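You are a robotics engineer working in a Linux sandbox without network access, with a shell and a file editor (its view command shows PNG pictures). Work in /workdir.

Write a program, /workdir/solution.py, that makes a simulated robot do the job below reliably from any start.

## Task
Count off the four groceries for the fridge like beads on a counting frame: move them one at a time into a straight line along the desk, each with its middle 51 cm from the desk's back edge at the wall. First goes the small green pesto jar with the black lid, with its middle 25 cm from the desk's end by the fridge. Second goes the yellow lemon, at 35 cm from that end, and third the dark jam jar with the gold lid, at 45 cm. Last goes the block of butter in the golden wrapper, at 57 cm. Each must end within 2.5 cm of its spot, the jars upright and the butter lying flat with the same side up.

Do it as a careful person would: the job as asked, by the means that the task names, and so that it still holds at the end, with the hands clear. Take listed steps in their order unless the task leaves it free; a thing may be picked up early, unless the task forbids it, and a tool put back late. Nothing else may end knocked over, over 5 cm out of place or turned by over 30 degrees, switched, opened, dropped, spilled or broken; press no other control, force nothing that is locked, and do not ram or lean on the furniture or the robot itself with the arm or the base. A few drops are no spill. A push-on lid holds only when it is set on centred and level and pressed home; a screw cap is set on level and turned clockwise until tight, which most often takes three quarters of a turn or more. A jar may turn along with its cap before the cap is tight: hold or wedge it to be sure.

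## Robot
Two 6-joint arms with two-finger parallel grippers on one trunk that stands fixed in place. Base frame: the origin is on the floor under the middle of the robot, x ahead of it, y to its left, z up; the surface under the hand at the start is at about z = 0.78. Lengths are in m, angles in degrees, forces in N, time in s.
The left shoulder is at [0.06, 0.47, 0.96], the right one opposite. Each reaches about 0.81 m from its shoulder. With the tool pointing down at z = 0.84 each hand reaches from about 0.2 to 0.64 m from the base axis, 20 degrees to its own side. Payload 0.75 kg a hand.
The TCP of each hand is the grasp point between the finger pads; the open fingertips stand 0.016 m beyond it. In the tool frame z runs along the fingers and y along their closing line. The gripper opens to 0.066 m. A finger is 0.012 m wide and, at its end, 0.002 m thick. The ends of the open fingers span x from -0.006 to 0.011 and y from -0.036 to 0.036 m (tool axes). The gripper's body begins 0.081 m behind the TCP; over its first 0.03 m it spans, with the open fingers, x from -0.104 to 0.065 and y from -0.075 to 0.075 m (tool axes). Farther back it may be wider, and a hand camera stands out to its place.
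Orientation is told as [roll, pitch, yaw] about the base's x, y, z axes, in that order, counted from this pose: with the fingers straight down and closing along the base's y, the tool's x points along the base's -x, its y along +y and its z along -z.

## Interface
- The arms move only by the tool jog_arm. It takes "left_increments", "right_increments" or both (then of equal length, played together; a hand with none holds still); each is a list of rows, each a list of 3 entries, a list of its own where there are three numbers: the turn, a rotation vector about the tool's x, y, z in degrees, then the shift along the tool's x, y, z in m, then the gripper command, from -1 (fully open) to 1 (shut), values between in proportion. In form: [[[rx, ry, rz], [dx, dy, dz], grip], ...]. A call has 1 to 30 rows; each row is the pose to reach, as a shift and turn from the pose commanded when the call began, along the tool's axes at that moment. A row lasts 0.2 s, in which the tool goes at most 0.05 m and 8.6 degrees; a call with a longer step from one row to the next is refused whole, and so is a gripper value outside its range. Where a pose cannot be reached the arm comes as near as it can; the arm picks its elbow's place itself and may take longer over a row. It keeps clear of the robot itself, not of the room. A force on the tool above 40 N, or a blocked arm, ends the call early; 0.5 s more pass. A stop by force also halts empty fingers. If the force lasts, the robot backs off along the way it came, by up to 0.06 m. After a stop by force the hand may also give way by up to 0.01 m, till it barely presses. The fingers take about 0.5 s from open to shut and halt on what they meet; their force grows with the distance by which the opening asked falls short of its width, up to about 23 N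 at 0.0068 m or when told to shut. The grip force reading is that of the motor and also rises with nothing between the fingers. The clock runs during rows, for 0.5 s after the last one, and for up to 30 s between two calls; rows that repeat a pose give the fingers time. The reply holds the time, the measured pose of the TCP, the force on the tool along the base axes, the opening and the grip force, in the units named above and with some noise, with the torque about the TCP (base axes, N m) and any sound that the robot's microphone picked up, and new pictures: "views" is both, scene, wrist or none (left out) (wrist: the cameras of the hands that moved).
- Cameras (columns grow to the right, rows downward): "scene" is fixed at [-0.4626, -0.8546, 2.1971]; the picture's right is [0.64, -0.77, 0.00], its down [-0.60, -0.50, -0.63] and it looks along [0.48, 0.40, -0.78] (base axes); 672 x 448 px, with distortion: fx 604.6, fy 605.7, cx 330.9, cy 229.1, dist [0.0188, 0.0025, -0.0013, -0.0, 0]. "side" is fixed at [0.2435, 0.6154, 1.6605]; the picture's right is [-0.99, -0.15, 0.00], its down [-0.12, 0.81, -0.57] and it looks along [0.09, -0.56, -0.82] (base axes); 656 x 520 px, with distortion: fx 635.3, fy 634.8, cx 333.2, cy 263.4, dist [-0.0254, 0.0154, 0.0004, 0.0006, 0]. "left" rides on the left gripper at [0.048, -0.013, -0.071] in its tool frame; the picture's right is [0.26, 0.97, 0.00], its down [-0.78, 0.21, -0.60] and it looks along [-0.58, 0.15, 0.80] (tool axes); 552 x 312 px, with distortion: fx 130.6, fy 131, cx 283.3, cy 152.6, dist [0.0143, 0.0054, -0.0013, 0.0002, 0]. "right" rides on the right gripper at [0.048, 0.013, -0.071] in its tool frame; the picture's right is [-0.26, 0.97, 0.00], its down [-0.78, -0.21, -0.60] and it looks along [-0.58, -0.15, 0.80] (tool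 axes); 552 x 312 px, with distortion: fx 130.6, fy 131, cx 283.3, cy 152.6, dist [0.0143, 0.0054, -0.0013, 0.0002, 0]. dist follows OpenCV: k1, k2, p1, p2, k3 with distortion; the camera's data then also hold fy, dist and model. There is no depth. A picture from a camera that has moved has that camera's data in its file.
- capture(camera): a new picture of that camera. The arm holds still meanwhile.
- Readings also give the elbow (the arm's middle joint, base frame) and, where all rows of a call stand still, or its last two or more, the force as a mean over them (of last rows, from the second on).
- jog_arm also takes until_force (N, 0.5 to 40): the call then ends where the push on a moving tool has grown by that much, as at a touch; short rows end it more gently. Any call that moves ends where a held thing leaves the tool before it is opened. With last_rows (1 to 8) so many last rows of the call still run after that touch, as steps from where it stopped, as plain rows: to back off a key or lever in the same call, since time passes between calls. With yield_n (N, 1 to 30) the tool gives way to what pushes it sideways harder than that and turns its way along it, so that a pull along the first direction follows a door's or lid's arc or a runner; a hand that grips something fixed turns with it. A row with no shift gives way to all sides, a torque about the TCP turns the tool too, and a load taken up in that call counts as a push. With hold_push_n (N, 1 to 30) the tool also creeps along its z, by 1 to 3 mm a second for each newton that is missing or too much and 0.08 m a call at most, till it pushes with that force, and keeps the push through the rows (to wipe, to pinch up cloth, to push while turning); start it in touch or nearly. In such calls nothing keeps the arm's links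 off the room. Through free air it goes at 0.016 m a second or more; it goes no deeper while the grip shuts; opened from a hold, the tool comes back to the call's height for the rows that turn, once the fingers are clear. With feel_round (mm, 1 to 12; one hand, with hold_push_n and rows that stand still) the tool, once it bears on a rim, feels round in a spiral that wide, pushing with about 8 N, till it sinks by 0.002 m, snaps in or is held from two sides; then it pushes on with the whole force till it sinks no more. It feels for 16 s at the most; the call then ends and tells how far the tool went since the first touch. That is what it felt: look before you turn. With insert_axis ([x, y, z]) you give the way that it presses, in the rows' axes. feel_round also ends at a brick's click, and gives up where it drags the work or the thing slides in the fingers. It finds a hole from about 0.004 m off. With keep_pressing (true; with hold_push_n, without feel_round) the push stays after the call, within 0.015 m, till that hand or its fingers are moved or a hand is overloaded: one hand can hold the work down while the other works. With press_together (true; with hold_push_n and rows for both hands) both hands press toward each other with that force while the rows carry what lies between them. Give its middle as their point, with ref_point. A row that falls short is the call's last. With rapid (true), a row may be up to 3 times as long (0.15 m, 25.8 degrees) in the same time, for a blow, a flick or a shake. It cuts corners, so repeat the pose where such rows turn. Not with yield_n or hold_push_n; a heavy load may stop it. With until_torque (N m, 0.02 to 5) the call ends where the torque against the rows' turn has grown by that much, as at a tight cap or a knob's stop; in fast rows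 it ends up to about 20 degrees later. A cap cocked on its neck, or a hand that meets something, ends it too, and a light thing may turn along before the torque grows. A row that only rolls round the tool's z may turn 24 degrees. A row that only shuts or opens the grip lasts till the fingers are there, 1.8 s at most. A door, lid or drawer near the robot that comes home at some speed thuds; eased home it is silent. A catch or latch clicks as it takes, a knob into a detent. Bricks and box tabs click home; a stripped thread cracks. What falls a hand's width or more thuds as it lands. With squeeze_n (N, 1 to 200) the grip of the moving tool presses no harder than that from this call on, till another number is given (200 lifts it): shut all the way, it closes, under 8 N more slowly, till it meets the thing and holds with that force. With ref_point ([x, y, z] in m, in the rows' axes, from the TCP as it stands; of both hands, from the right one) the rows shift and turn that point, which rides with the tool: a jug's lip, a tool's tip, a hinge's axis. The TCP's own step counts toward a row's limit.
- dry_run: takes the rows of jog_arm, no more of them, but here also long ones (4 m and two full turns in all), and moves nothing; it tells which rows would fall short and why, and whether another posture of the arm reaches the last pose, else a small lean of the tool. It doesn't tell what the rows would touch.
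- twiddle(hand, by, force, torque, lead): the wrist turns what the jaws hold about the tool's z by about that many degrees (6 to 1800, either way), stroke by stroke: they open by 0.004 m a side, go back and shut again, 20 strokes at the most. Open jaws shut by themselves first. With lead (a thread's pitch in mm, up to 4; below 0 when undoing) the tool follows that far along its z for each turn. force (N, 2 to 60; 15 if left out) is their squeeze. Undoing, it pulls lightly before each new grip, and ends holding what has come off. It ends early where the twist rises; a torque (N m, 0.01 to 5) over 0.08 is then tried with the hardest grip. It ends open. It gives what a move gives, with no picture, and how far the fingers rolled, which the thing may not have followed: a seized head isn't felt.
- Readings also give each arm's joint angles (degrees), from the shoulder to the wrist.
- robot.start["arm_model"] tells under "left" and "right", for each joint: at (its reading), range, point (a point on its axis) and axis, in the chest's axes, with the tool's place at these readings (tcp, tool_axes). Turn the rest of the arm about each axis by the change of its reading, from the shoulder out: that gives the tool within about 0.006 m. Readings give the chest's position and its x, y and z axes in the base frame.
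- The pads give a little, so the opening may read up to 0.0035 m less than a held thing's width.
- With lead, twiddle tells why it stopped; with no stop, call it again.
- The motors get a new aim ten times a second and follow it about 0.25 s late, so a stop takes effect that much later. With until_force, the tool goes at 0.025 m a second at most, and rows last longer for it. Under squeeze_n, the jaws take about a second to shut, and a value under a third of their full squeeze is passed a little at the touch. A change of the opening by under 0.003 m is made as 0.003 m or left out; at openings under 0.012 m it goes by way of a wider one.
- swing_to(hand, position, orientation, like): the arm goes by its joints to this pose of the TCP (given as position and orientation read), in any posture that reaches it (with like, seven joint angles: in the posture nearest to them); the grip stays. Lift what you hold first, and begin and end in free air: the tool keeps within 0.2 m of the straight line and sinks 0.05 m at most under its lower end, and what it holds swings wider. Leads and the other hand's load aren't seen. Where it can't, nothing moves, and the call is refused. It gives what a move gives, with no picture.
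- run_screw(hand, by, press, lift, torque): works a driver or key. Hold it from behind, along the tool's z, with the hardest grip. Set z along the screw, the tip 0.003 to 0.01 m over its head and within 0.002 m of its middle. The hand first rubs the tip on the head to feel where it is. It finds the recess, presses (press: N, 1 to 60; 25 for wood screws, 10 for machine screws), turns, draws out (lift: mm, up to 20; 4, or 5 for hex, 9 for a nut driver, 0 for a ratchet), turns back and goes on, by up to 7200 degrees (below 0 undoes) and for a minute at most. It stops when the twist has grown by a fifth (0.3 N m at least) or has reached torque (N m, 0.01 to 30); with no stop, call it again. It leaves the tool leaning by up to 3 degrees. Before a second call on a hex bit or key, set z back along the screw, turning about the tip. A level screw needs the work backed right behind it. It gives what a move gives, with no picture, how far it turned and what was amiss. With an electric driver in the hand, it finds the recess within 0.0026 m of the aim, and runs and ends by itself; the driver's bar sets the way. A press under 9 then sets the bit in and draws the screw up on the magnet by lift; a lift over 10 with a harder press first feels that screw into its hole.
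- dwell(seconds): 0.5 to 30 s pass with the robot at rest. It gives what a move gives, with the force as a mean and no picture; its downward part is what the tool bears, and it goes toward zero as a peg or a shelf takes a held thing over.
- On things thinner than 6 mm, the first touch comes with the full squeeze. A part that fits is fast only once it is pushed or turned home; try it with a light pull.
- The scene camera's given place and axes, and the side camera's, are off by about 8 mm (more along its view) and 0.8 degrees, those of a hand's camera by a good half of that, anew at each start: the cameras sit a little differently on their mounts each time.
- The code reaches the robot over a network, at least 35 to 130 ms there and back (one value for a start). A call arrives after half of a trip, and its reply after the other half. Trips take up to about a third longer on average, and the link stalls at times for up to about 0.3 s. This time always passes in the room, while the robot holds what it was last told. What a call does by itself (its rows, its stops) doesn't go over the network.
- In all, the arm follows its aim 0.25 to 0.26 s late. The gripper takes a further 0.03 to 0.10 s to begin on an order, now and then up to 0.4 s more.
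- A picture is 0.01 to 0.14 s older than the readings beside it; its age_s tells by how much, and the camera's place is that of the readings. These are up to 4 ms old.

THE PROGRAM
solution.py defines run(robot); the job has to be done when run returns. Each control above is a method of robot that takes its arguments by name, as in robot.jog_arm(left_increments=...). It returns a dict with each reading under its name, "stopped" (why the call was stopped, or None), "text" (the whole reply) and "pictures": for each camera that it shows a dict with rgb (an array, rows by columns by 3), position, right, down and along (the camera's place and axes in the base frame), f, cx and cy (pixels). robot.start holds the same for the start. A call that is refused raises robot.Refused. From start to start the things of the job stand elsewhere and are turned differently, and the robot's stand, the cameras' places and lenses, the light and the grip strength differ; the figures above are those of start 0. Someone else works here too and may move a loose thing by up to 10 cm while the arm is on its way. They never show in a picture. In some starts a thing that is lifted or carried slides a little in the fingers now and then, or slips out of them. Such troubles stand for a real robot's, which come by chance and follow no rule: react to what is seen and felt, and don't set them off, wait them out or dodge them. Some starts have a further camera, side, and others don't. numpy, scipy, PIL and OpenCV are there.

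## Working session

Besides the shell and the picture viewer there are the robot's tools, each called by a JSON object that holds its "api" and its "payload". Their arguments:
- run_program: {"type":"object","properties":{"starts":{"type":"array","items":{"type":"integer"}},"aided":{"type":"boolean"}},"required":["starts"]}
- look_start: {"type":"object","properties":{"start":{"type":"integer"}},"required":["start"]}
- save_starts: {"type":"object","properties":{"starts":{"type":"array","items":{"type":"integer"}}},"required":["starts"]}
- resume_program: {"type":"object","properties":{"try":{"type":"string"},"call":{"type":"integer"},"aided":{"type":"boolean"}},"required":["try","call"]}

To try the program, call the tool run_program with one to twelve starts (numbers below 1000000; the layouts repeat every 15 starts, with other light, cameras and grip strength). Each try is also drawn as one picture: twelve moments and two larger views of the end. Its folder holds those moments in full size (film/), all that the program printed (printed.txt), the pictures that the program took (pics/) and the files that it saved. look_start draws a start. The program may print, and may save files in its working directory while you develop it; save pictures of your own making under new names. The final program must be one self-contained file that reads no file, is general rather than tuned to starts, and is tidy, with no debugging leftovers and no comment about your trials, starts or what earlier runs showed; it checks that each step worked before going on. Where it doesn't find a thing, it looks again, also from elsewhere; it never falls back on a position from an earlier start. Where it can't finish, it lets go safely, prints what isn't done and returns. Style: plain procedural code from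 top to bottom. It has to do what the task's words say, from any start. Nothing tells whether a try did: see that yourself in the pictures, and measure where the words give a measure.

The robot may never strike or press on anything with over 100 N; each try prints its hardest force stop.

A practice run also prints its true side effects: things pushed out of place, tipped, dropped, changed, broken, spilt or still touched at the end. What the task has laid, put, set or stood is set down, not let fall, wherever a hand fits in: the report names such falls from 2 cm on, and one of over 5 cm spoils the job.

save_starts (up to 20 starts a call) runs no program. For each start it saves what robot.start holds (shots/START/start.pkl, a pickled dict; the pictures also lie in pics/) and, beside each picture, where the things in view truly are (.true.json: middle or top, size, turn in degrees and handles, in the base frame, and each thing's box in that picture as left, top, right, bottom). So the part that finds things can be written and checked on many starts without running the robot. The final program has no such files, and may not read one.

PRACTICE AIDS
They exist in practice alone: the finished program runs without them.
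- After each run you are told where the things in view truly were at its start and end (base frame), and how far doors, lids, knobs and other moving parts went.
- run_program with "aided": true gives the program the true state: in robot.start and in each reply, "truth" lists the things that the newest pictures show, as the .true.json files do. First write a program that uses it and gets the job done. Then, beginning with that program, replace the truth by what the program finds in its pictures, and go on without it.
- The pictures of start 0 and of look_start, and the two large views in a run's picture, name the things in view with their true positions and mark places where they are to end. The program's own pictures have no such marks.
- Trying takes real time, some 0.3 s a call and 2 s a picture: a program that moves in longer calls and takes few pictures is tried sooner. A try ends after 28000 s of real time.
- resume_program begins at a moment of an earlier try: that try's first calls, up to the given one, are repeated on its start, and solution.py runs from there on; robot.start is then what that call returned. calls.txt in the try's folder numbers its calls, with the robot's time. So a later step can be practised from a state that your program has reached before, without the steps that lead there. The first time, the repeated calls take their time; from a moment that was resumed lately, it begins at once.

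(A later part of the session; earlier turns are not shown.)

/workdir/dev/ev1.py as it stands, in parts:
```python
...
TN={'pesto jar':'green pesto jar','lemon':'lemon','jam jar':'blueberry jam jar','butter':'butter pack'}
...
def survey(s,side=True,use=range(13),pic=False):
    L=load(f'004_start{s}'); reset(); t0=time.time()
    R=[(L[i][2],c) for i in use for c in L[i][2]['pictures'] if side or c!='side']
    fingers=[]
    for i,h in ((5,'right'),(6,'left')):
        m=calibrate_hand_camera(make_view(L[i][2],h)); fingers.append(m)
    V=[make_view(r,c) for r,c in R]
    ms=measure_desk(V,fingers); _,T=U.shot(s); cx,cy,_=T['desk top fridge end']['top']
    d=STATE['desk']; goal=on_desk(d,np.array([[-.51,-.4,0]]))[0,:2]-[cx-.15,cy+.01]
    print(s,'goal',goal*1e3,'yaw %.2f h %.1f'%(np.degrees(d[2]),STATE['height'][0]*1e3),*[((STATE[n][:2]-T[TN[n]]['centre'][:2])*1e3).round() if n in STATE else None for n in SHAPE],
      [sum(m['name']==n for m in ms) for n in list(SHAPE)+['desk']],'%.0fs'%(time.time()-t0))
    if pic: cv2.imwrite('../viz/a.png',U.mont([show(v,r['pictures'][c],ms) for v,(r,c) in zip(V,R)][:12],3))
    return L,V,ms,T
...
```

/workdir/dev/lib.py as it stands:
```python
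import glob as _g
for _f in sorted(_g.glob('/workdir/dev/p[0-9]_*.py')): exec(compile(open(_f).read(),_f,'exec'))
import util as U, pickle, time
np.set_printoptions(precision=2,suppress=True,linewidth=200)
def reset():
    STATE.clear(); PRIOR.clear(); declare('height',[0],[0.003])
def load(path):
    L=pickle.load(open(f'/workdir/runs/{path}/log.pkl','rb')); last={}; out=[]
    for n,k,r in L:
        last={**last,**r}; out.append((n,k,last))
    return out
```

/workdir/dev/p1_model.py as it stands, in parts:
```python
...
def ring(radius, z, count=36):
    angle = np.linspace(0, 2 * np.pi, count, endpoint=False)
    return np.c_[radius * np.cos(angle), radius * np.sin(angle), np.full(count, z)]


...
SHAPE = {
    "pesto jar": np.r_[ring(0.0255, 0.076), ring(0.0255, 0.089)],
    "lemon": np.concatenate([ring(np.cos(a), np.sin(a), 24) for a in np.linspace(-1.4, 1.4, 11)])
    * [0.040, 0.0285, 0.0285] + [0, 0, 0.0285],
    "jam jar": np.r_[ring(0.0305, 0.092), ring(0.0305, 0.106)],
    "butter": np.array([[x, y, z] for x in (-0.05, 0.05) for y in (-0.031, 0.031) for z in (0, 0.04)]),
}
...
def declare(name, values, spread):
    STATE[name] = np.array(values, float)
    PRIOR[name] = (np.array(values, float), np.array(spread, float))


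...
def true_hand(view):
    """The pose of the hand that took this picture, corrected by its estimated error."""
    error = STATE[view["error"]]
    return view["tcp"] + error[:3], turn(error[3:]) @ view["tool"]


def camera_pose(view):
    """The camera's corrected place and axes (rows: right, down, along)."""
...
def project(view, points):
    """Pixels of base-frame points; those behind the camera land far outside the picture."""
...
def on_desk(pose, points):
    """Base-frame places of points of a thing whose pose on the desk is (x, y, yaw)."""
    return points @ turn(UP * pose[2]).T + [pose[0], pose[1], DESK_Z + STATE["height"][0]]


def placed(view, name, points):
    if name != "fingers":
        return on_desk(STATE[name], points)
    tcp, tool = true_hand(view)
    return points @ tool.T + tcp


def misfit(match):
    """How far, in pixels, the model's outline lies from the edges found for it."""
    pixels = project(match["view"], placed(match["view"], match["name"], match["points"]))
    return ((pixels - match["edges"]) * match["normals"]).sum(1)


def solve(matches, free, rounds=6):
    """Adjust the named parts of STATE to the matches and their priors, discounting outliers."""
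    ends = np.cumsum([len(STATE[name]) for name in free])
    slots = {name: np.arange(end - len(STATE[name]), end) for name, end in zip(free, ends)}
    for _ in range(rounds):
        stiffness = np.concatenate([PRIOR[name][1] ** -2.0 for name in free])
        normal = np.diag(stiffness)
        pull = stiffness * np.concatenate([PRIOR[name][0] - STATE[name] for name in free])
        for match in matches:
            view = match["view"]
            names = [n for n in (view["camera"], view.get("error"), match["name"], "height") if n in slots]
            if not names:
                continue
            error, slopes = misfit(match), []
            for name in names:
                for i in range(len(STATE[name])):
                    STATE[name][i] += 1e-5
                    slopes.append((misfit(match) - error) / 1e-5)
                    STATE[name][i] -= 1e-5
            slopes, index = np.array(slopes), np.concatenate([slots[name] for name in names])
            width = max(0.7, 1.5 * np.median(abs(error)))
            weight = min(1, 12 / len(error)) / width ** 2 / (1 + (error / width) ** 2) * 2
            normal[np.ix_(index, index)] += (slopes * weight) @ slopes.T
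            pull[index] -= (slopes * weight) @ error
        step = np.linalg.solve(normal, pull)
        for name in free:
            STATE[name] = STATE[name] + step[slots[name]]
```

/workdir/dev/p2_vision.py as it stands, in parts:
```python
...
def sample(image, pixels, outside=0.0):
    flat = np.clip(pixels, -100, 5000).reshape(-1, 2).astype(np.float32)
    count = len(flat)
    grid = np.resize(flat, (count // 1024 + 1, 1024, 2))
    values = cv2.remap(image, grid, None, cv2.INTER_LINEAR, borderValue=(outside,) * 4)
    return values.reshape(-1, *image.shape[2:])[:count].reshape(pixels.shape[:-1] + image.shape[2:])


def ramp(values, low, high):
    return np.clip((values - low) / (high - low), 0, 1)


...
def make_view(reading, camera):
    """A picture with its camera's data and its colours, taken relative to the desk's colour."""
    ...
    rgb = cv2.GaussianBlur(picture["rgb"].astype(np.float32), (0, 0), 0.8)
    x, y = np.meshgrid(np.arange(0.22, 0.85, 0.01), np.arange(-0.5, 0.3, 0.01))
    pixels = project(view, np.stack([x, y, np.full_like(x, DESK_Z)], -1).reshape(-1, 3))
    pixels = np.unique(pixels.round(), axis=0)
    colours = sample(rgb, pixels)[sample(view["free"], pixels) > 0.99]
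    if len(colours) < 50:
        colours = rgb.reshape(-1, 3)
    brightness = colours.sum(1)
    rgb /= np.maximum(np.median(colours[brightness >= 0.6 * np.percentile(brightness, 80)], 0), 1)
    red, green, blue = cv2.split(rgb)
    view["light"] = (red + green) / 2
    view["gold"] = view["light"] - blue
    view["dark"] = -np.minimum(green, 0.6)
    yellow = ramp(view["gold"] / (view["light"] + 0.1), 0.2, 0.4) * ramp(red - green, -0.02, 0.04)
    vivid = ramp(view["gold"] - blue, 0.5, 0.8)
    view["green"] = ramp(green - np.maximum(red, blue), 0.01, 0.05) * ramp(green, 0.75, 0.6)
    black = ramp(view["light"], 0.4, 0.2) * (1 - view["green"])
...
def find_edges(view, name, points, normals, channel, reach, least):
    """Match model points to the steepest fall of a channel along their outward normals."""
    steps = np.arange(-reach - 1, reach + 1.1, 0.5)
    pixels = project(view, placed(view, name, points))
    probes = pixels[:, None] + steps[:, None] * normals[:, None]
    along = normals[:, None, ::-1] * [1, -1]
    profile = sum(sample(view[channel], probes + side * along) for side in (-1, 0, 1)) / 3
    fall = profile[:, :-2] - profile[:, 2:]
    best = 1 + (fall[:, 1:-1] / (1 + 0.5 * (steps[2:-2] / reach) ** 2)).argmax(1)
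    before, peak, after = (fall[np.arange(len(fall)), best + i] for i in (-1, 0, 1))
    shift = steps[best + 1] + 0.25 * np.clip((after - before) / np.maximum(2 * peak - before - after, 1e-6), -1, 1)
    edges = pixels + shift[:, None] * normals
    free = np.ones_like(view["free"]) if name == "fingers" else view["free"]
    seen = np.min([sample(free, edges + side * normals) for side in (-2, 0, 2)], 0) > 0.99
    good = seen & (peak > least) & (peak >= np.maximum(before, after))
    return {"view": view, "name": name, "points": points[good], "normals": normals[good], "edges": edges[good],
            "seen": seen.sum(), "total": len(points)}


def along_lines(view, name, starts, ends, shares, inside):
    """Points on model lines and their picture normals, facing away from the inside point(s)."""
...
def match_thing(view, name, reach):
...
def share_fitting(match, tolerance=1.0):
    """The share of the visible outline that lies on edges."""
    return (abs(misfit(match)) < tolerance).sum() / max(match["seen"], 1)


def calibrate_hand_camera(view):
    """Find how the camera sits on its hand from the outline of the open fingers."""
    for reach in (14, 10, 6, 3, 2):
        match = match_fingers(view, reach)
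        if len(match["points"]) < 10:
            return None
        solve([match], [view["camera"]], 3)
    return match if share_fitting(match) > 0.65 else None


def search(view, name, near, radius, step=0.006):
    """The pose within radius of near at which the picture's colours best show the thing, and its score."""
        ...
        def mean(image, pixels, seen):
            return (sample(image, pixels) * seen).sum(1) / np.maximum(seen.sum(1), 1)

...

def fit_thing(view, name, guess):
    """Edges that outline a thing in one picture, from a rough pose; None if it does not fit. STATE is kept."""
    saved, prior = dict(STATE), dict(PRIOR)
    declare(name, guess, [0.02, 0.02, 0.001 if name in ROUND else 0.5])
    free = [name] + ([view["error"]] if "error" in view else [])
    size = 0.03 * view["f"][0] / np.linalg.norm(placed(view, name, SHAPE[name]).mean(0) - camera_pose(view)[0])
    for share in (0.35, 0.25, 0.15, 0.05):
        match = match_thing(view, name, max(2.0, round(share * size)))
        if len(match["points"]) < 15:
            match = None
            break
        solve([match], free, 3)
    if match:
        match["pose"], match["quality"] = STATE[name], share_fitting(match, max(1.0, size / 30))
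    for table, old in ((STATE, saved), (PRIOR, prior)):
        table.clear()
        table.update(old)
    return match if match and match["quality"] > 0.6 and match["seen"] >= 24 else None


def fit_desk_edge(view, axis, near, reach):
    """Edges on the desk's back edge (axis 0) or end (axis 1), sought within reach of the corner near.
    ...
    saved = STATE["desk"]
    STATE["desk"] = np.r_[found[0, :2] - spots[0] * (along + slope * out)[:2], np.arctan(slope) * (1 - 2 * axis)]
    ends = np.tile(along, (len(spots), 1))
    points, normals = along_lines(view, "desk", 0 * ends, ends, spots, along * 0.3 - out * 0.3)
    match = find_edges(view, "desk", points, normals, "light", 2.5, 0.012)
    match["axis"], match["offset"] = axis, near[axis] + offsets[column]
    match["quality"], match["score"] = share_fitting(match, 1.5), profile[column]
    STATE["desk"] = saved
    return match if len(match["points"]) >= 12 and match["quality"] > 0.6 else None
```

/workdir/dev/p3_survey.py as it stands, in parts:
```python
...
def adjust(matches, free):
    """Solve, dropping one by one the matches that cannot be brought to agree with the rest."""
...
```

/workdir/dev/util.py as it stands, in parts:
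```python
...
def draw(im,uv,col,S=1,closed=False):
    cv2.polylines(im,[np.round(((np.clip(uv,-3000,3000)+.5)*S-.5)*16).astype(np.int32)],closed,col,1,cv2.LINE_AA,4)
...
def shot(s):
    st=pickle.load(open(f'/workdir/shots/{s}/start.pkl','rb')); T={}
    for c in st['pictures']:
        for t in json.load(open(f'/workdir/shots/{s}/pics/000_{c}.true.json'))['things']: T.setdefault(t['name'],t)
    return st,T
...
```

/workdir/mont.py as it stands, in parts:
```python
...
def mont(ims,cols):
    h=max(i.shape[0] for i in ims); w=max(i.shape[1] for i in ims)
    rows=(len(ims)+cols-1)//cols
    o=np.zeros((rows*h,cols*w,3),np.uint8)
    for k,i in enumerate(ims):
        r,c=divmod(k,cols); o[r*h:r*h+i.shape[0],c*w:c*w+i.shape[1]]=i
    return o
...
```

```bash
cd /workdir/dev; cat > ev2.py <<'E'
from ev1 import *
import lib
src=open('p2_vision.py').read().replace('return match if len(match["points"]) >= 12 and match["quality"] > 0.6 else None','return match')
exec(src,lib.__dict__)
for s in (1,2,7,13):
    L=load(f'004_start{s}'); reset(); _,T=U.shot(s); cx,cy,_=T['desk top fridge end']['top']
    for i,h in ((5,'right'),(6,'left')): calibrate_hand_camera(make_view(L[i][2],h))
    declare('desk',[cx+.36,cy+.41,0],[1,1,1])
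    for i in range(13):
        for c in L[i][2]['pictures']:
            v=make_view(L[i][2],c); o=[]
            for ax in (0,1):
                m=lib.fit_desk_edge(v,ax,STATE['desk'],.1)
                o.append('-'*30 if m is None else 'off %4.0f sc %.3f n %2d/%2d q %.2f'%((m['offset']-STATE['desk'][ax])*1e3,m['score'],len(m['points']),m['seen'],m['quality']))
            if s in(1,7):print(s,i,c.ljust(5),*o,sep=' | ')
E
python3 ev2.py
```

```text
1 | 0 | scene | off  -48 sc 0.089 n  8/16 q 0.44 | off  -20 sc 0.120 n 24/32 q 0.72
1 | 0 | right | off  -78 sc 0.120 n 21/30 q 0.27 | ------------------------------
1 | 0 | left  | off  -84 sc 0.114 n 25/46 q 0.17 | off    4 sc 0.120 n 19/24 q 0.75
1 | 0 | side  | off    6 sc 0.120 n 57/65 q 0.88 | off    6 sc 0.118 n 13/17 q 0.76
1 | 1 | right | off  -48 sc 0.119 n 20/35 q 0.26 | ------------------------------
1 | 2 | left  | off  -54 sc 0.101 n 21/45 q 0.09 | off   -8 sc 0.108 n 37/48 q 0.77
1 | 3 | scene | off  -44 sc 0.103 n 21/44 q 0.39 | off  -20 sc 0.117 n 47/70 q 0.67
1 | 4 | side  | off    6 sc 0.120 n 62/65 q 0.95 | off    6 sc 0.120 n 17/17 q 1.00
1 | 5 | right | off   -4 sc 0.120 n 46/70 q 0.51 | ------------------------------
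1 | 6 | left  | off  -10 sc 0.120 n 55/70 q 0.79 | off  -10 sc 0.083 n 11/16 q 0.69
1 | 7 | scene | off  -42 sc 0.104 n 34/53 q 0.57 | off  -16 sc 0.107 n 52/70 q 0.64
1 | 8 | side  | off    6 sc 0.120 n 58/65 q 0.89 | off    6 sc 0.120 n 15/17 q 0.88
1 | 9 | left  | off  -64 sc 0.096 n 18/29 q 0.41 | off    0 sc 0.115 n 61/70 q 0.87
1 | 10 | right | ------------------------------ | ------------------------------
1 | 11 | scene | off  -42 sc 0.104 n 38/60 q 0.50 | off  -18 sc 0.117 n 58/70 q 0.79
1 | 12 | side  | off    6 sc 0.120 n 57/65 q 0.88 | off    6 sc 0.120 n 16/17 q 0.94
7 | 0 | scene | off    6 sc 0.100 n 19/35 q 0.46 | off   32 sc 0.120 n 40/51 q 0.78
7 | 0 | right | off   20 sc 0.112 n 14/29 q 0.03 | ------------------------------
7 | 0 | left  | off  -86 sc 0.120 n 33/43 q 0.63 | off   54 sc 0.113 n 28/29 q 0.72
7 | 0 | side  | off   -8 sc 0.120 n 63/70 q 0.90 | off   -6 sc 0.120 n 55/70 q 0.77
7 | 1 | right | off    8 sc 0.113 n 24/42 q 0.10 | off  -52 sc 0.120 n 13/18 q 0.50
7 | 2 | left  | off  -88 sc 0.120 n 30/39 q 0.69 | off   20 sc 0.120 n 25/35 q 0.57
7 | 3 | scene | off    6 sc 0.100 n 31/54 q 0.46 | off   34 sc 0.120 n 66/70 q 0.94
7 | 4 | side  | off   -8 sc 0.120 n 65/70 q 0.93 | off   -6 sc 0.120 n 26/32 q 0.72
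7 | 5 | right | off  -26 sc 0.065 n 35/70 q 0.36 | ------------------------------
7 | 6 | left  | off  -40 sc 0.120 n 57/70 q 0.81 | off    6 sc 0.066 n 10/15 q 0.67
7 | 7 | scene | off    8 sc 0.101 n 32/54 q 0.43 | off   32 sc 0.120 n 50/70 q 0.71
7 | 8 | side  | off   -8 sc 0.120 n 59/70 q 0.84 | off   -8 sc 0.120 n 32/45 q 0.51
7 | 9 | left  | off -100 sc 0.047 n 11/15 q 0.40 | off   22 sc 0.105 n 62/70 q 0.89
7 | 10 | right | ------------------------------ | ------------------------------
7 | 11 | scene | off    6 sc 0.101 n 36/61 q 0.46 | off   32 sc 0.120 n 46/70 q 0.66
7 | 12 | side  | off   -8 sc 0.120 n 64/70 q 0.91 | off   -6 sc 0.120 n 60/70 q 0.86
```

```bash
cd /workdir/dev; python3 - <<'E'
s=open('p2_vision.py').read()
s=s.replace("""    best = 1 + (fall[:, 1:-1] / (1 + 0.5 * (steps[2:-2] / reach) ** 2)).argmax(1)
""","""    peaks = fall[:, 1:-1] * (fall[:, 1:-1] >= np.maximum(fall[:, :-2], fall[:, 2:]))
    best = 1 + (peaks / (1 + 0.5 * (steps[2:-2] / reach) ** 2)).argmax(1)
""")
i=s.index('def fit_thing'); 
s=s[:i]+'''def refine(view, name, guess, spread, matcher, reaches, tolerance):
    """Edges that outline a thing in one picture, from a rough pose; None if it does not fit. STATE is kept."""
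    saved, prior = dict(STATE), dict(PRIOR)
    declare(name, guess, spread)
    for reach in reaches:
        match = matcher(reach)
        if len(match["points"]) < 12:
            match = None
            break
        solve([match], [name] + ([view["error"]] if "error" in view else []), 3)
    if match:
        match["pose"], match["quality"] = STATE[name], share_fitting(match, tolerance)
    for table, old in ((STATE, saved), (PRIOR, prior)):
        table.clear()
        table.update(old)
    return match if match and match["quality"] > 0.6 else None


def fit_thing(view, name, guess):
    size = 0.03 * view["f"][0] / np.linalg.norm(on_desk(guess, SHAPE[name]).mean(0) - camera_pose(view)[0])
    match = refine(view, name, guess, [0.02, 0.02, 0.001 if name in ROUND else 0.5],
                   lambda reach: match_thing(view, name, reach),
                   [max(2.0, round(share * size)) for share in (0.35, 0.25, 0.15, 0.05)], max(1.0, size / 30))
    return match if match and match["seen"] >= 24 else None


def fit_desk_edge(view, axis, near, reach):
    """Edges on the desk's back edge (axis 0) or end (axis 1), sought within reach of the corner near.

    The edge is the first straight fall in brightness on the way out from the middle of the desk.
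    """
    out, along = np.eye(3)[axis], -np.eye(3)[1 - axis]
    spots = np.linspace(0.03, 0.8 if axis == 0 else 0.62, 70)
    line = np.r_[near[:2], DESK_Z] + spots[:, None] * along
    visible = sample(view["free"], project(view, line)) > 0.5
    pivot = spots[visible].mean() if visible.any() else spots.mean()
    offsets, slopes = np.arange(-reach, reach, 0.002), np.arange(-0.15, 0.151, 0.005)
    wide = np.arange(-reach - 0.13, reach + 0.13, 0.002)
    grid = line + wide[:, None, None] * out
    pixels = project(view, grid)
    normals = (project(view, grid + 0.001 * along) - pixels)[..., ::-1] * [1, -1]
    normals *= np.sign(((project(view, grid + 0.001 * out) - pixels) * normals).sum(-1, keepdims=True))
    normals /= np.maximum(np.linalg.norm(normals, axis=-1, keepdims=True), 1e-9)
    inner, outer = (sample(view["light"], pixels + side * normals) for side in (-1.3, 1.3))
    seen = (np.min([sample(view["free"], pixels + side * normals) for side in (-3, 3)], 0) > 0.99) & (inner > 0.4)
    fall = (inner - outer) / np.maximum(inner, 0.4) * seen
    fall /= 0.1 + abs(fall)
    rows = np.rint((offsets[:, None] + slopes[:, None, None] * (spots - pivot) - wide[0]) / 0.002).astype(int)
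    columns = np.arange(len(spots))
    scores = fall[rows, columns].sum(-1) / np.maximum(seen[rows, columns].sum(-1), 16)
    profile = scores.max(0)
    if profile.max() < 0.2:
        return None
    strong = profile >= max(0.2, 0.6 * profile.max())
    first = strong.argmax()
    column = first + profile[first:first + np.r_[strong[first:], False].argmin()].argmax()
    slope = slopes[scores[:, column].argmax()]
    guess = np.r_[near[:2] + (offsets[column] - slope * pivot) * out[:2], np.arctan(slope) * (1 - 2 * axis)]

    def matcher(reach):
        ends = np.tile(along, (len(spots), 1))
        points, normals = along_lines(view, "desk", 0 * ends, ends, spots, 0.3 * (along - out))
        return find_edges(view, "desk", points, normals, "light", reach, 0.012)

    match = refine(view, "desk", guess, np.r_[0.001 + 0.05 * out[:2], 0.1], matcher, (3, 2), 1.0)
    if match:
        match["axis"], match["offset"], match["score"] = axis, near[axis] + offsets[column], profile[column]
    return match
'''
open('p2_vision.py','w').write(s)
E
sed -i "s/^src=.*/src=open('p2_vision.py').read().replace('match[\"quality\"] > 0.6','True')/; s/if s in(1,7)/if s in(1,)/" ev2.py; python3 ev2.py; python3 ev1.py
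```

```text
1 | 0 | scene | off  -38 sc 0.636 n 15/15 q 1.00 | off  -16 sc 0.728 n 33/33 q 1.00
1 | 0 | right | off  -68 sc 0.706 n 30/30 q 1.00 | ------------------------------
1 | 0 | left  | off  -72 sc 0.668 n 46/46 q 1.00 | off    4 sc 0.699 n 24/29 q 0.83
1 | 0 | side  | off    6 sc 0.751 n 65/65 q 1.00 | off    6 sc 0.688 n 19/19 q 1.00
1 | 1 | right | off  -38 sc 0.688 n 36/36 q 1.00 | ------------------------------
1 | 2 | left  | off  -40 sc 0.674 n 47/47 q 1.00 | off   -4 sc 0.660 n 44/47 q 0.91
1 | 3 | scene | off  -36 sc 0.665 n 44/44 q 0.98 | off  -16 sc 0.733 n 69/70 q 0.99
1 | 4 | side  | off    6 sc 0.747 n 65/65 q 1.00 | off    6 sc 0.774 n 19/19 q 1.00
1 | 5 | right | off    0 sc 0.701 n 70/70 q 1.00 | ------------------------------
1 | 6 | left  | off   -8 sc 0.709 n 70/70 q 1.00 | off  -10 sc 0.469 n 14/16 q 0.81
1 | 7 | scene | off  -34 sc 0.673 n 53/53 q 0.98 | off  -18 sc 0.666 n 67/70 q 0.91
1 | 8 | side  | off    6 sc 0.754 n 65/65 q 1.00 | off    6 sc 0.780 n 19/19 q 1.00
1 | 9 | left  | off  -46 sc 0.652 n 31/31 q 1.00 | off    0 sc 0.794 n 68/70 q 0.97
1 | 10 | right | ------------------------------ | ------------------------------
1 | 11 | scene | off  -34 sc 0.683 n 61/61 q 1.00 | off  -16 sc 0.769 n 69/70 q 0.99
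1 | 12 | side  | off    6 sc 0.753 n 65/65 q 1.00 | off    6 sc 0.787 n 19/19 q 1.00
1 goal [ 9.42 14.38] yaw -0.20 h -8.0 [-4.  2.] [-7. -5.] [ 3. -9.] [ -5. -11.] [9, 6, 8, 6, 25] 5s
2 goal [12.82 10.36] yaw -0.11 h -9.6 [ 3. -2.] [-2. -3.] [ 7. -7.] [-2. -9.] [8, 9, 10, 6, 28] 4s
3 goal [12.76 11.29] yaw 0.43 h -6.7 [1. 1.] [ 4. -1.] [8. 2.] [ 4. -5.] [7, 12, 8, 8, 24] 5s
4 goal [24.61 12.55] yaw 0.01 h -8.0 [ 6. -2.] [ 3. -4.] [ 13. -10.] [  4. -15.] [7, 8, 10, 9, 27] 5s
7 goal [11.99 16.91] yaw 0.10 h -7.1 [2. 9.] [3. 3.] [ 7. -0.] [ 1. -3.] [9, 12, 9, 9, 26] 5s
8 goal [10.96 12.5 ] yaw -0.05 h -7.3 [0. 4.] [-2.  0.] [ 8. -4.] [ -0. -10.] [7, 9, 8, 8, 26] 5s
11 goal [12.46  9.56] yaw 0.05 h -8.9 [ 5. -2.] [ 5. -3.] [10. -6.] [ 3. -9.] [8, 11, 10, 9, 24] 6s
13 goal [ 9.88 14.07] yaw -0.48 h -7.8 [1. 4.] [-2.  1.] [ 6. -3.] [-4. -2.] [11, 10, 8, 6, 27] 5s
1 goal [10.18 15.5 ] yaw -0.34 h -8.6 [-1.  4.] [-5. -2.] [ 6. -7.] [-3. -8.] [6, 4, 5, 4, 18] 3s
2 goal [9.63 7.37] yaw -0.23 h -8.1 [ 3. -3.] [ 1. -3.] [ 8. -7.] None [4, 5, 6, 0, 20] 3s
3 goal [14.75 10.13] yaw 0.66 h -4.8 [-0.  5.] [6. 1.] [10.  4.] [ 7. -3.] [3, 8, 4, 5, 15] 4s
4 goal [22.43 13.91] yaw 0.30 h -5.9 [ 1. -0.] [ 0. -2.] [11. -7.] [  2. -14.] [4, 4, 6, 5, 19] 3s
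7 goal [13.14 19.04] yaw 0.28 h -5.7 [ 1. 12.] [3. 6.] [9. 3.] [ 2. -1.] [5, 8, 6, 5, 16] 4s
8 goal [13.96 12.09] yaw -0.33 h -7.1 [3. 6.] [1. 1.] [10. -4.] [ 2. -9.] [3, 5, 4, 5, 18] 3s
11 goal [14.07 10.7 ] yaw 0.09 h -8.1 [ 5. -1.] [ 5. -1.] [10. -4.] [ 4. -7.] [6, 9, 7, 6, 21] 4s
13 goal [10.58  8.93] yaw -0.50 h -7.1 [2. 1.] [-1.  1.] [ 5. -2.] [-4.  0.] [7, 7, 4, 2, 20] 3s
```

```bash
cd /workdir/dev; cat > ev3.py <<'E'
from ev1 import *
import collections
RES=collections.defaultdict(list); OUT=[]
for s in (1,2,3,4,7,8,11,13):
    L,V,ms,T=survey(s); cx,cy,_=T['desk top fridge end']['top']
    for n in SHAPE: STATE[n][:2]=T[TN[n]]['centre'][:2]
    STATE['desk'][:]=[cx+.36,cy+.41,0]; STATE['height'][0]=0
    for i in range(13,len(L)):
        for c in L[i][2]['pictures']:
            v=make_view(L[i][2],c); V.append(v)
            for n in SHAPE:
                sc,pose=search(v,n,STATE[n],.05,.003)
                m=fit_thing(v,n,pose) if sc>.4 else None
                if m:
                    if np.cos(m['pose'][2]-STATE[n][2])<0: m['points']=m['points']*[-1,-1,1]
                    ms.append(m)
            ms+=[m for m in (fit_desk_edge(v,a,STATE['desk'],.12) for a in (0,1)) if m]
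    for n in SHAPE: declare(n,STATE[n],[.0004,.0004,.001 if n in ROUND else .1])
    n0=len(ms); ms=adjust(ms,[n for n in STATE if n not in('desk','height')]); print('dropped',n0-len(ms),'of',n0)
    for m in ms:
        v=m['view']; c=v['camera']; d=np.linalg.norm(placed(v,m['name'],m['points']).mean(0)-camera_pose(v)[0])
        kind='fixed' if c not in HANDS else ('near' if d<.17 else 'far')
        RES[m['name']+str(m.get('axis','')),kind].append((np.median(misfit(m)),np.median(abs(misfit(m)))))
    if s in (1,7):
      for v in V:
        if 'error' in v:
            k=sum(m['view'] is v for m in ms); e=STATE[v['error']]
            if k>=3: print('   ',v['camera'].ljust(5),v['tcp'],k,(e[:3]*1e3).round(1),np.degrees(e[3:]).round(1),'tool',np.degrees(e[3:]@v['tool']).round(1))
    OUT+=[STATE[v['error']] for v in V if 'error' in v and sum(m['view'] is v for m in ms)>=3]
for k in sorted(RES): a=np.array(RES[k]); print(k,len(a),'model-outside px',a[:,0].mean().round(2),a[:,0].std().round(2),'abs',a[:,1].mean().round(2))
OUT=np.array(OUT); print(OUT.mean(0)*1e3,OUT.std(0)*1e3)
E
python3 ev3.py | grep -v goal
```

```text
dropped 6 of 92
    right [ 0.34 -0.24  1.07] 3 [1.2 2.7 5.8] [-1.1 -2.8  1.2] tool [ 1.1 -2.9 -1.2]
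    left  [0.34 0.09 1.03] 3 [ 0.5 -3.5  6.6] [-0.7 -2.8 -2.8] tool [ 0.6 -2.8  2.8]
    left  [0.3  0.42 1.1 ] 3 [-2.4  1.1  0.4] [ 1.7 -2.8 -2. ] tool [-2.1 -2.5  2. ]
    left  [0.3  0.07 0.93] 3 [-3.6 -2.5  0.5] [-0.  -3.  -2.5] tool [-2.5 -1.6  2.5]
    left  [0.3  0.07 0.9 ] 3 [-3.  -3.3  5.6] [ 0.2 -2.5 -1.9] tool [-2.2 -1.1  2. ]
    right [ 0.22 -0.15  0.96] 4 [-0.4  4.8  2.2] [-0.4 -3.1  2.1] tool [ 3.1  0.4 -2.1]
    right [ 0.22 -0.15  0.89] 3 [-0.8  4.9  0. ] [-0.1 -2.7  2.9] tool [ 2.7  0.  -2.9]
    right [ 0.22 -0.15  0.87] 3 [-1.2  4.9 -0.3] [ 0.  -2.6  2.8] tool [ 2.6 -0.  -2.8]
    right [ 0.33 -0.26  0.94] 3 [0.7 2.6 3.3] [-1.4 -2.6  2.4] tool [ 1.4 -2.6 -2.4]
dropped 4 of 99
dropped 1 of 99
dropped 4 of 96
dropped 3 of 104
    right [ 0.37 -0.38  1.09] 3 [-0.5  0.2  7. ] [ 1.8  2.5 -4.6] tool [-1.9  2.5  4.6]
    left  [ 0.35 -0.    0.99] 3 [-10.1 -12.4   2.3] [-4.9 -3.7 -2.6] tool [ 4.9 -3.8  2.6]
    right [ 0.48 -0.3   1.08] 3 [-0.6 -2.1  4.4] [ 2.3  2.8 -4.8] tool [-2.2  1.9  5.3]
    left  [0.48 0.18 1.06] 3 [-4.9 -7.3  3.2] [-2.4 -5.8 -2.7] tool [-0.4 -6.2  2.9]
    left  [0.3  0.42 1.1 ] 4 [-3.4 -4.9  4.6] [ 0.3 -5.8 -2.1] tool [-1.3 -5.6  2.2]
    left  [0.32 0.06 0.99] 3 [ -8.6 -14.3   1.3] [-4.4 -3.9 -2.9] tool [-1.  -5.8  3. ]
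    right [ 0.35 -0.17  0.96] 5 [-0.8 -5.8  4.3] [ 0.4  2.9 -5.8] tool [-3.  -0.3  5.8]
    right [ 0.35 -0.17  0.89] 4 [ 0.1 -6.7  2.9] [ 0.4  2.8 -6.3] tool [-2.8 -0.4  6.3]
    right [ 0.35 -0.17  0.86] 3 [ 1.2 -7.   2.5] [ 0.4  3.1 -5.8] tool [-3.1 -0.4  5.8]
    right [ 0.45 -0.27  1.01] 3 [-1.1 -3.1  6.4] [ 1.   2.7 -5.8] tool [-2.1  2.   5.8]
    right [ 0.46 -0.27  0.94] 3 [-1.6 -3.7  6.5] [ 0.9  2.9 -6.3] tool [-2.1  2.1  6.3]
    right [ 0.46 -0.27  0.91] 3 [-1.7 -4.5  6.2] [ 1.1  2.8 -6.2] tool [-2.3  2.   6.2]
    right [ 0.32 -0.35  0.94] 3 [-1.1 -1.9  4. ] [ 1.5  2.8 -5.8] tool [-1.4  2.7  5.8]
    right [ 0.32 -0.35  0.85] 3 [-1.3 -3.3  4.9] [ 0.7  2.7 -6.8] tool [-0.7  2.6  6.8]
dropped 8 of 92
dropped 6 of 106
dropped 6 of 108
('butter', 'far') 24 model-outside px 0.4 0.38 abs 0.53
('butter', 'fixed') 50 model-outside px 0.59 0.28 abs 0.62
('butter', 'near') 14 model-outside px 0.09 0.11 abs 0.26
('desk0', 'far') 132 model-outside px 0.01 0.05 abs 0.14
('desk0', 'fixed') 61 model-outside px 0.02 0.04 abs 0.12
('desk1', 'far') 70 model-outside px -0.01 0.04 abs 0.11
('desk1', 'fixed') 55 model-outside px -0.05 0.04 abs 0.1
('fingers', 'near') 16 model-outside px -0.09 0.06 abs 0.14
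('jam jar', 'far') 55 model-outside px 0.26 0.19 abs 0.38
('jam jar', 'fixed') 56 model-outside px 0.45 0.19 abs 0.6
('jam jar', 'near') 17 model-outside px 0.08 0.11 abs 0.27
('lemon', 'far') 56 model-outside px 0.12 0.22 abs 0.38
('lemon', 'fixed') 58 model-outside px 0.26 0.14 abs 0.34
('lemon', 'near') 15 model-outside px -0.1 0.14 abs 0.4
('pesto jar', 'far') 33 model-outside px 0.64 0.46 abs 0.75
('pesto jar', 'fixed') 38 model-outside px 0.79 0.31 abs 0.83
('pesto jar', 'near') 8 model-outside px 0.55 0.45 abs 0.67
[ -2.06  -0.35   3.53  -6.7   -7.78 -17.39] [ 2.54  5.19  2.43 24.15 41.72 53.28]
```

```bash
cd /workdir/dev; cat > ev4.py <<'E'
from ev1 import *
import collections
RES=collections.defaultdict(list)
for s in range(24):
    st,T=U.shot(s); reset()
    for c in ('scene','side'):
        v=make_view(st,c); raw=st['pictures'][c]['rgb'].astype(np.float32)
        base=cv2.GaussianBlur(raw,(0,0),.8); desk=np.median(base[...,0]+base[...,1])/np.median(2*v['light'])
        k=np.array([1,1,1.]); 
        red,green,blue=cv2.split(base); bl=v['light']-v['gold']; db=np.median(blue)/np.median(bl); 
        for n in SHAPE:
            if TN[n] not in T: continue
            sc,pose=search(v,n,np.array(T[TN[n]]['centre']),.06,.004)
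            if sc<.6: continue
            for g in (1.,1.6,2.2):
                lin=cv2.GaussianBlur((raw/np.float32([desk,desk,db]))**g,(0,0),.8); r_,g_,b_=cv2.split(lin)
                v2=dict(v); v2['gold']=(r_+g_)/2-b_; v2['dark']=-g_
                m=fit_thing(v2,n,pose)
                if m and m['seen']>=55:
                    STATE[n]=m['pose']; d=np.linalg.norm(placed(v,n,m['points']).mean(0)-v['place'])
                    RES[n,g].append((np.median(misfit(m)),v['f'][0]/d/1e3,np.std(misfit(m)),m['quality']))
for k in sorted(RES):
    a=np.array(RES[k]); print(k,len(a),'bias',a[:,0].mean().round(2),a[:,0].std().round(2),'mm,px',np.polyfit(a[:,1],a[:,0],1),'sd',np.median(a[:,2]).round(2),'q',np.percentile(a[:,3],[0,50]), 'scale',a[:,1].min().round(2),a[:,1].max().round(2))
E
python3 ev4.py
```

```text
('butter', 1.0) 18 bias 0.56 0.14 mm,px [0.17 0.49] sd 0.53 q [0.62 0.72] scale 0.33 0.67
('butter', 1.6) 19 bias 0.37 0.17 mm,px [0.29 0.24] sd 0.45 q [0.63 0.85] scale 0.33 0.67
('butter', 2.2) 21 bias 0.19 0.25 mm,px [ 1.08 -0.3 ] sd 0.47 q [0.63 0.87] scale 0.33 0.67
('jam jar', 1.0) 36 bias 0.35 0.33 mm,px [0.35 0.19] sd 0.63 q [0.63 0.77] scale 0.34 0.62
('jam jar', 1.6) 37 bias 0.5 0.25 mm,px [ 1.6  -0.27] sd 0.4 q [0.65 0.88] scale 0.34 0.62
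('jam jar', 2.2) 37 bias 0.39 0.21 mm,px [0.63 0.09] sd 0.43 q [0.62 0.88] scale 0.34 0.62
('lemon', 1.0) 28 bias 0.28 0.13 mm,px [0.14 0.21] sd 0.38 q [0.77 0.95] scale 0.34 0.63
('lemon', 1.6) 28 bias -0.05 0.14 mm,px [-0.03 -0.04] sd 0.4 q [0.9  0.95] scale 0.34 0.63
('lemon', 2.2) 29 bias -0.22 0.13 mm,px [-0.38 -0.05] sd 0.41 q [0.82 0.93] scale 0.34 0.63
('pesto jar', 1.0) 15 bias 0.34 0.21 mm,px [ 0.81 -0.05] sd 0.68 q [0.62 0.8 ] scale 0.33 0.64
('pesto jar', 1.6) 18 bias 0.17 0.34 mm,px [ 0.56 -0.11] sd 0.67 q [0.65 0.82] scale 0.33 0.64
('pesto jar', 2.2) 18 bias 0.02 0.32 mm,px [ 0.47 -0.22] sd 0.61 q [0.68 0.81] scale 0.33 0.64
```

```bash
cd /workdir/dev; python3 - <<'E'
s=open('p2_vision.py').read()
a=s.index('    rgb /= np.maximum'); b=s.index('    return view\n')
s=s[:a]+'''    desk = np.maximum(np.median(colours[brightness >= 0.6 * np.percentile(brightness, 80)], 0), 1)
    red, green, blue = cv2.split(rgb / desk)
    view["light"] = (red + green) / 2
    gold = view["light"] - blue
    yellow = ramp(gold / (view["light"] + 0.1), 0.2, 0.4) * ramp(red - green, -0.02, 0.04)
    view["vivid"] = ramp(gold - blue, 0.5, 0.8)
    view["green"] = ramp(green - np.maximum(red, blue), 0.01, 0.05) * ramp(green, 0.75, 0.6)
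    black = ramp(view["light"], 0.4, 0.2) * (1 - view["green"])
    view["colour"] = {"pesto jar": black, "lemon": yellow, "jam jar": yellow, "butter": yellow}
    # Edges are located in nearly linear light, where blur does not shift them.
    red, green, blue = cv2.split(cv2.GaussianBlur((picture["rgb"] / desk) ** 1.6, (0, 0), 0.8))
    view["gold"], view["dark"] = (red + green) / 2 - blue, -green
'''+s[b:]
open('p2_vision.py','w').write(s)
s=open('p1_model.py').read()
s=s.replace('''np.r_[ring(0.0255, 0.076), ring(0.0255, 0.089)]''','''np.r_[ring(0.0253, 0.0765), ring(0.0253, 0.087), ring(0.0235, 0.089)]''')
s=s.replace('''np.r_[ring(0.0305, 0.092), ring(0.0305, 0.106)]''','''np.r_[ring(0.0303, 0.093), ring(0.0303, 0.104), ring(0.0285, 0.106)]''')
s=s.replace('''np.array([[x, y, z] for x in (-0.05, 0.05) for y in (-0.031, 0.031) for z in (0, 0.04)])''','''np.array([[x, y, z] for x in (-0.0495, 0.0495) for y in (-0.0305, 0.0305) for z in (0.001, 0.0395)])''')
s=s.replace('''            width = max(0.7''','''            if match["name"] in SHAPE:  # blur may swell or shrink a whole outline a little
                slopes, error = slopes - 0.6 * slopes.mean(1, keepdims=True), error - 0.6 * np.median(error)
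            width = max(0.7''')
open('p1_model.py','w').write(s)
E
cat >> ev3.py <<'E'
ims=[]
for m in ms:
    v=m['view']; d=np.linalg.norm(placed(v,m['name'],m['points']).mean(0)-camera_pose(v)[0])
    if m['name'] in SHAPE and d<.17:
        p=[r['pictures'][v['camera']] for _,_,r in L if v['camera'] in r['pictures'] and np.allclose(r[v['camera']+'_position'],v['tcp'])][0]
        im=U.bgr(p,3); c=m['edges'].mean(0)
        for e,n,r in zip(m['edges'],m['normals'],misfit(m)):
            U.draw(im,np.array([e,e+n*r*5]),(0,0,255),3); cv2.circle(im,tuple(((e+.5)*3).astype(int)),1,(0,255,0),-1)
        ims.append(cv2.getRectSubPix(im,(440,440),tuple(c*3)))
cv2.imwrite('../viz/a.png',U.mont(ims,4))
E
python3 ev3.py | grep -v '^    '
```

```text
1 goal [-6.43  4.64] yaw -0.21 h -1.1 [-3.  2.] [-4.  2.] [-3. -1.] [-5. -1.] [9, 6, 8, 6, 27] 4s
dropped 0 of 91
2 goal [-7.55  1.11] yaw -0.10 h -2.7 [-2. -0.] [-2.  0.] [-2. -1.] [-2. -1.] [10, 8, 10, 4, 28] 4s
dropped 0 of 97
3 goal [-5.22  1.98] yaw 0.39 h 1.8 [ 1. -0.] [1. 2.] [-1.  2.] [1. 2.] [6, 12, 8, 6, 24] 5s
dropped 0 of 94
4 goal [-3.12  3.99] yaw 0.02 h -0.6 [-2.  1.] [-0.  2.] [ 1. -0.] [-1.  0.] [4, 8, 10, 9, 28] 4s
dropped 1 of 94
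7 goal [-4.1   6.51] yaw 0.08 h -1.7 [1. 5.] [1. 5.] [2. 4.] [0. 4.] [6, 12, 10, 9, 26] 5s
dropped 0 of 100
8 goal [-4.69  4.98] yaw 0.06 h -1.0 [-1.  2.] [-1.  3.] [-1.  2.] [-0.  1.] [8, 8, 8, 6, 26] 5s
dropped 2 of 88
11 goal [-5.81  2.52] yaw 0.19 h -1.1 [1. 0.] [1. 1.] [1. 1.] [1. 0.] [8, 12, 10, 9, 23] 6s
dropped 0 of 106
13 goal [-7.6  4.3] yaw -0.41 h -1.5 [-2.  3.] [-2.  4.] [-2.  1.] [-2.  4.] [11, 11, 8, 5, 28] 5s
dropped 0 of 109
('butter', 'far') 21 model-outside px 0.12 0.23 abs 0.29
('butter', 'fixed') 46 model-outside px 0.13 0.17 abs 0.3
('butter', 'near') 12 model-outside px 0.08 0.23 abs 0.27
('desk0', 'far') 133 model-outside px 0.02 0.04 abs 0.12
('desk0', 'fixed') 63 model-outside px 0.07 0.04 abs 0.13
('desk1', 'far') 72 model-outside px -0.01 0.04 abs 0.11
('desk1', 'fixed') 55 model-outside px -0.05 0.06 abs 0.1
('fingers', 'near') 16 model-outside px -0.04 0.03 abs 0.12
('jam jar', 'far') 57 model-outside px -0.13 0.21 abs 0.3
('jam jar', 'fixed') 58 model-outside px 0.11 0.15 abs 0.38
('jam jar', 'near') 17 model-outside px -0.12 0.2 abs 0.32
('lemon', 'far') 55 model-outside px -0.11 0.29 abs 0.39
('lemon', 'fixed') 58 model-outside px 0.03 0.18 abs 0.3
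('lemon', 'near') 15 model-outside px -0.27 0.09 abs 0.46
('pesto jar', 'far') 36 model-outside px 0.06 0.38 abs 0.39
('pesto jar', 'fixed') 46 model-outside px -0.09 0.3 abs 0.4
('pesto jar', 'near') 16 model-outside px 0.34 0.44 abs 0.6
[ -1.42  -0.98   1.62  -4.51 -11.04 -15.7 ] [ 2.23  5.18  1.62 24.41 41.69 52.37]
```

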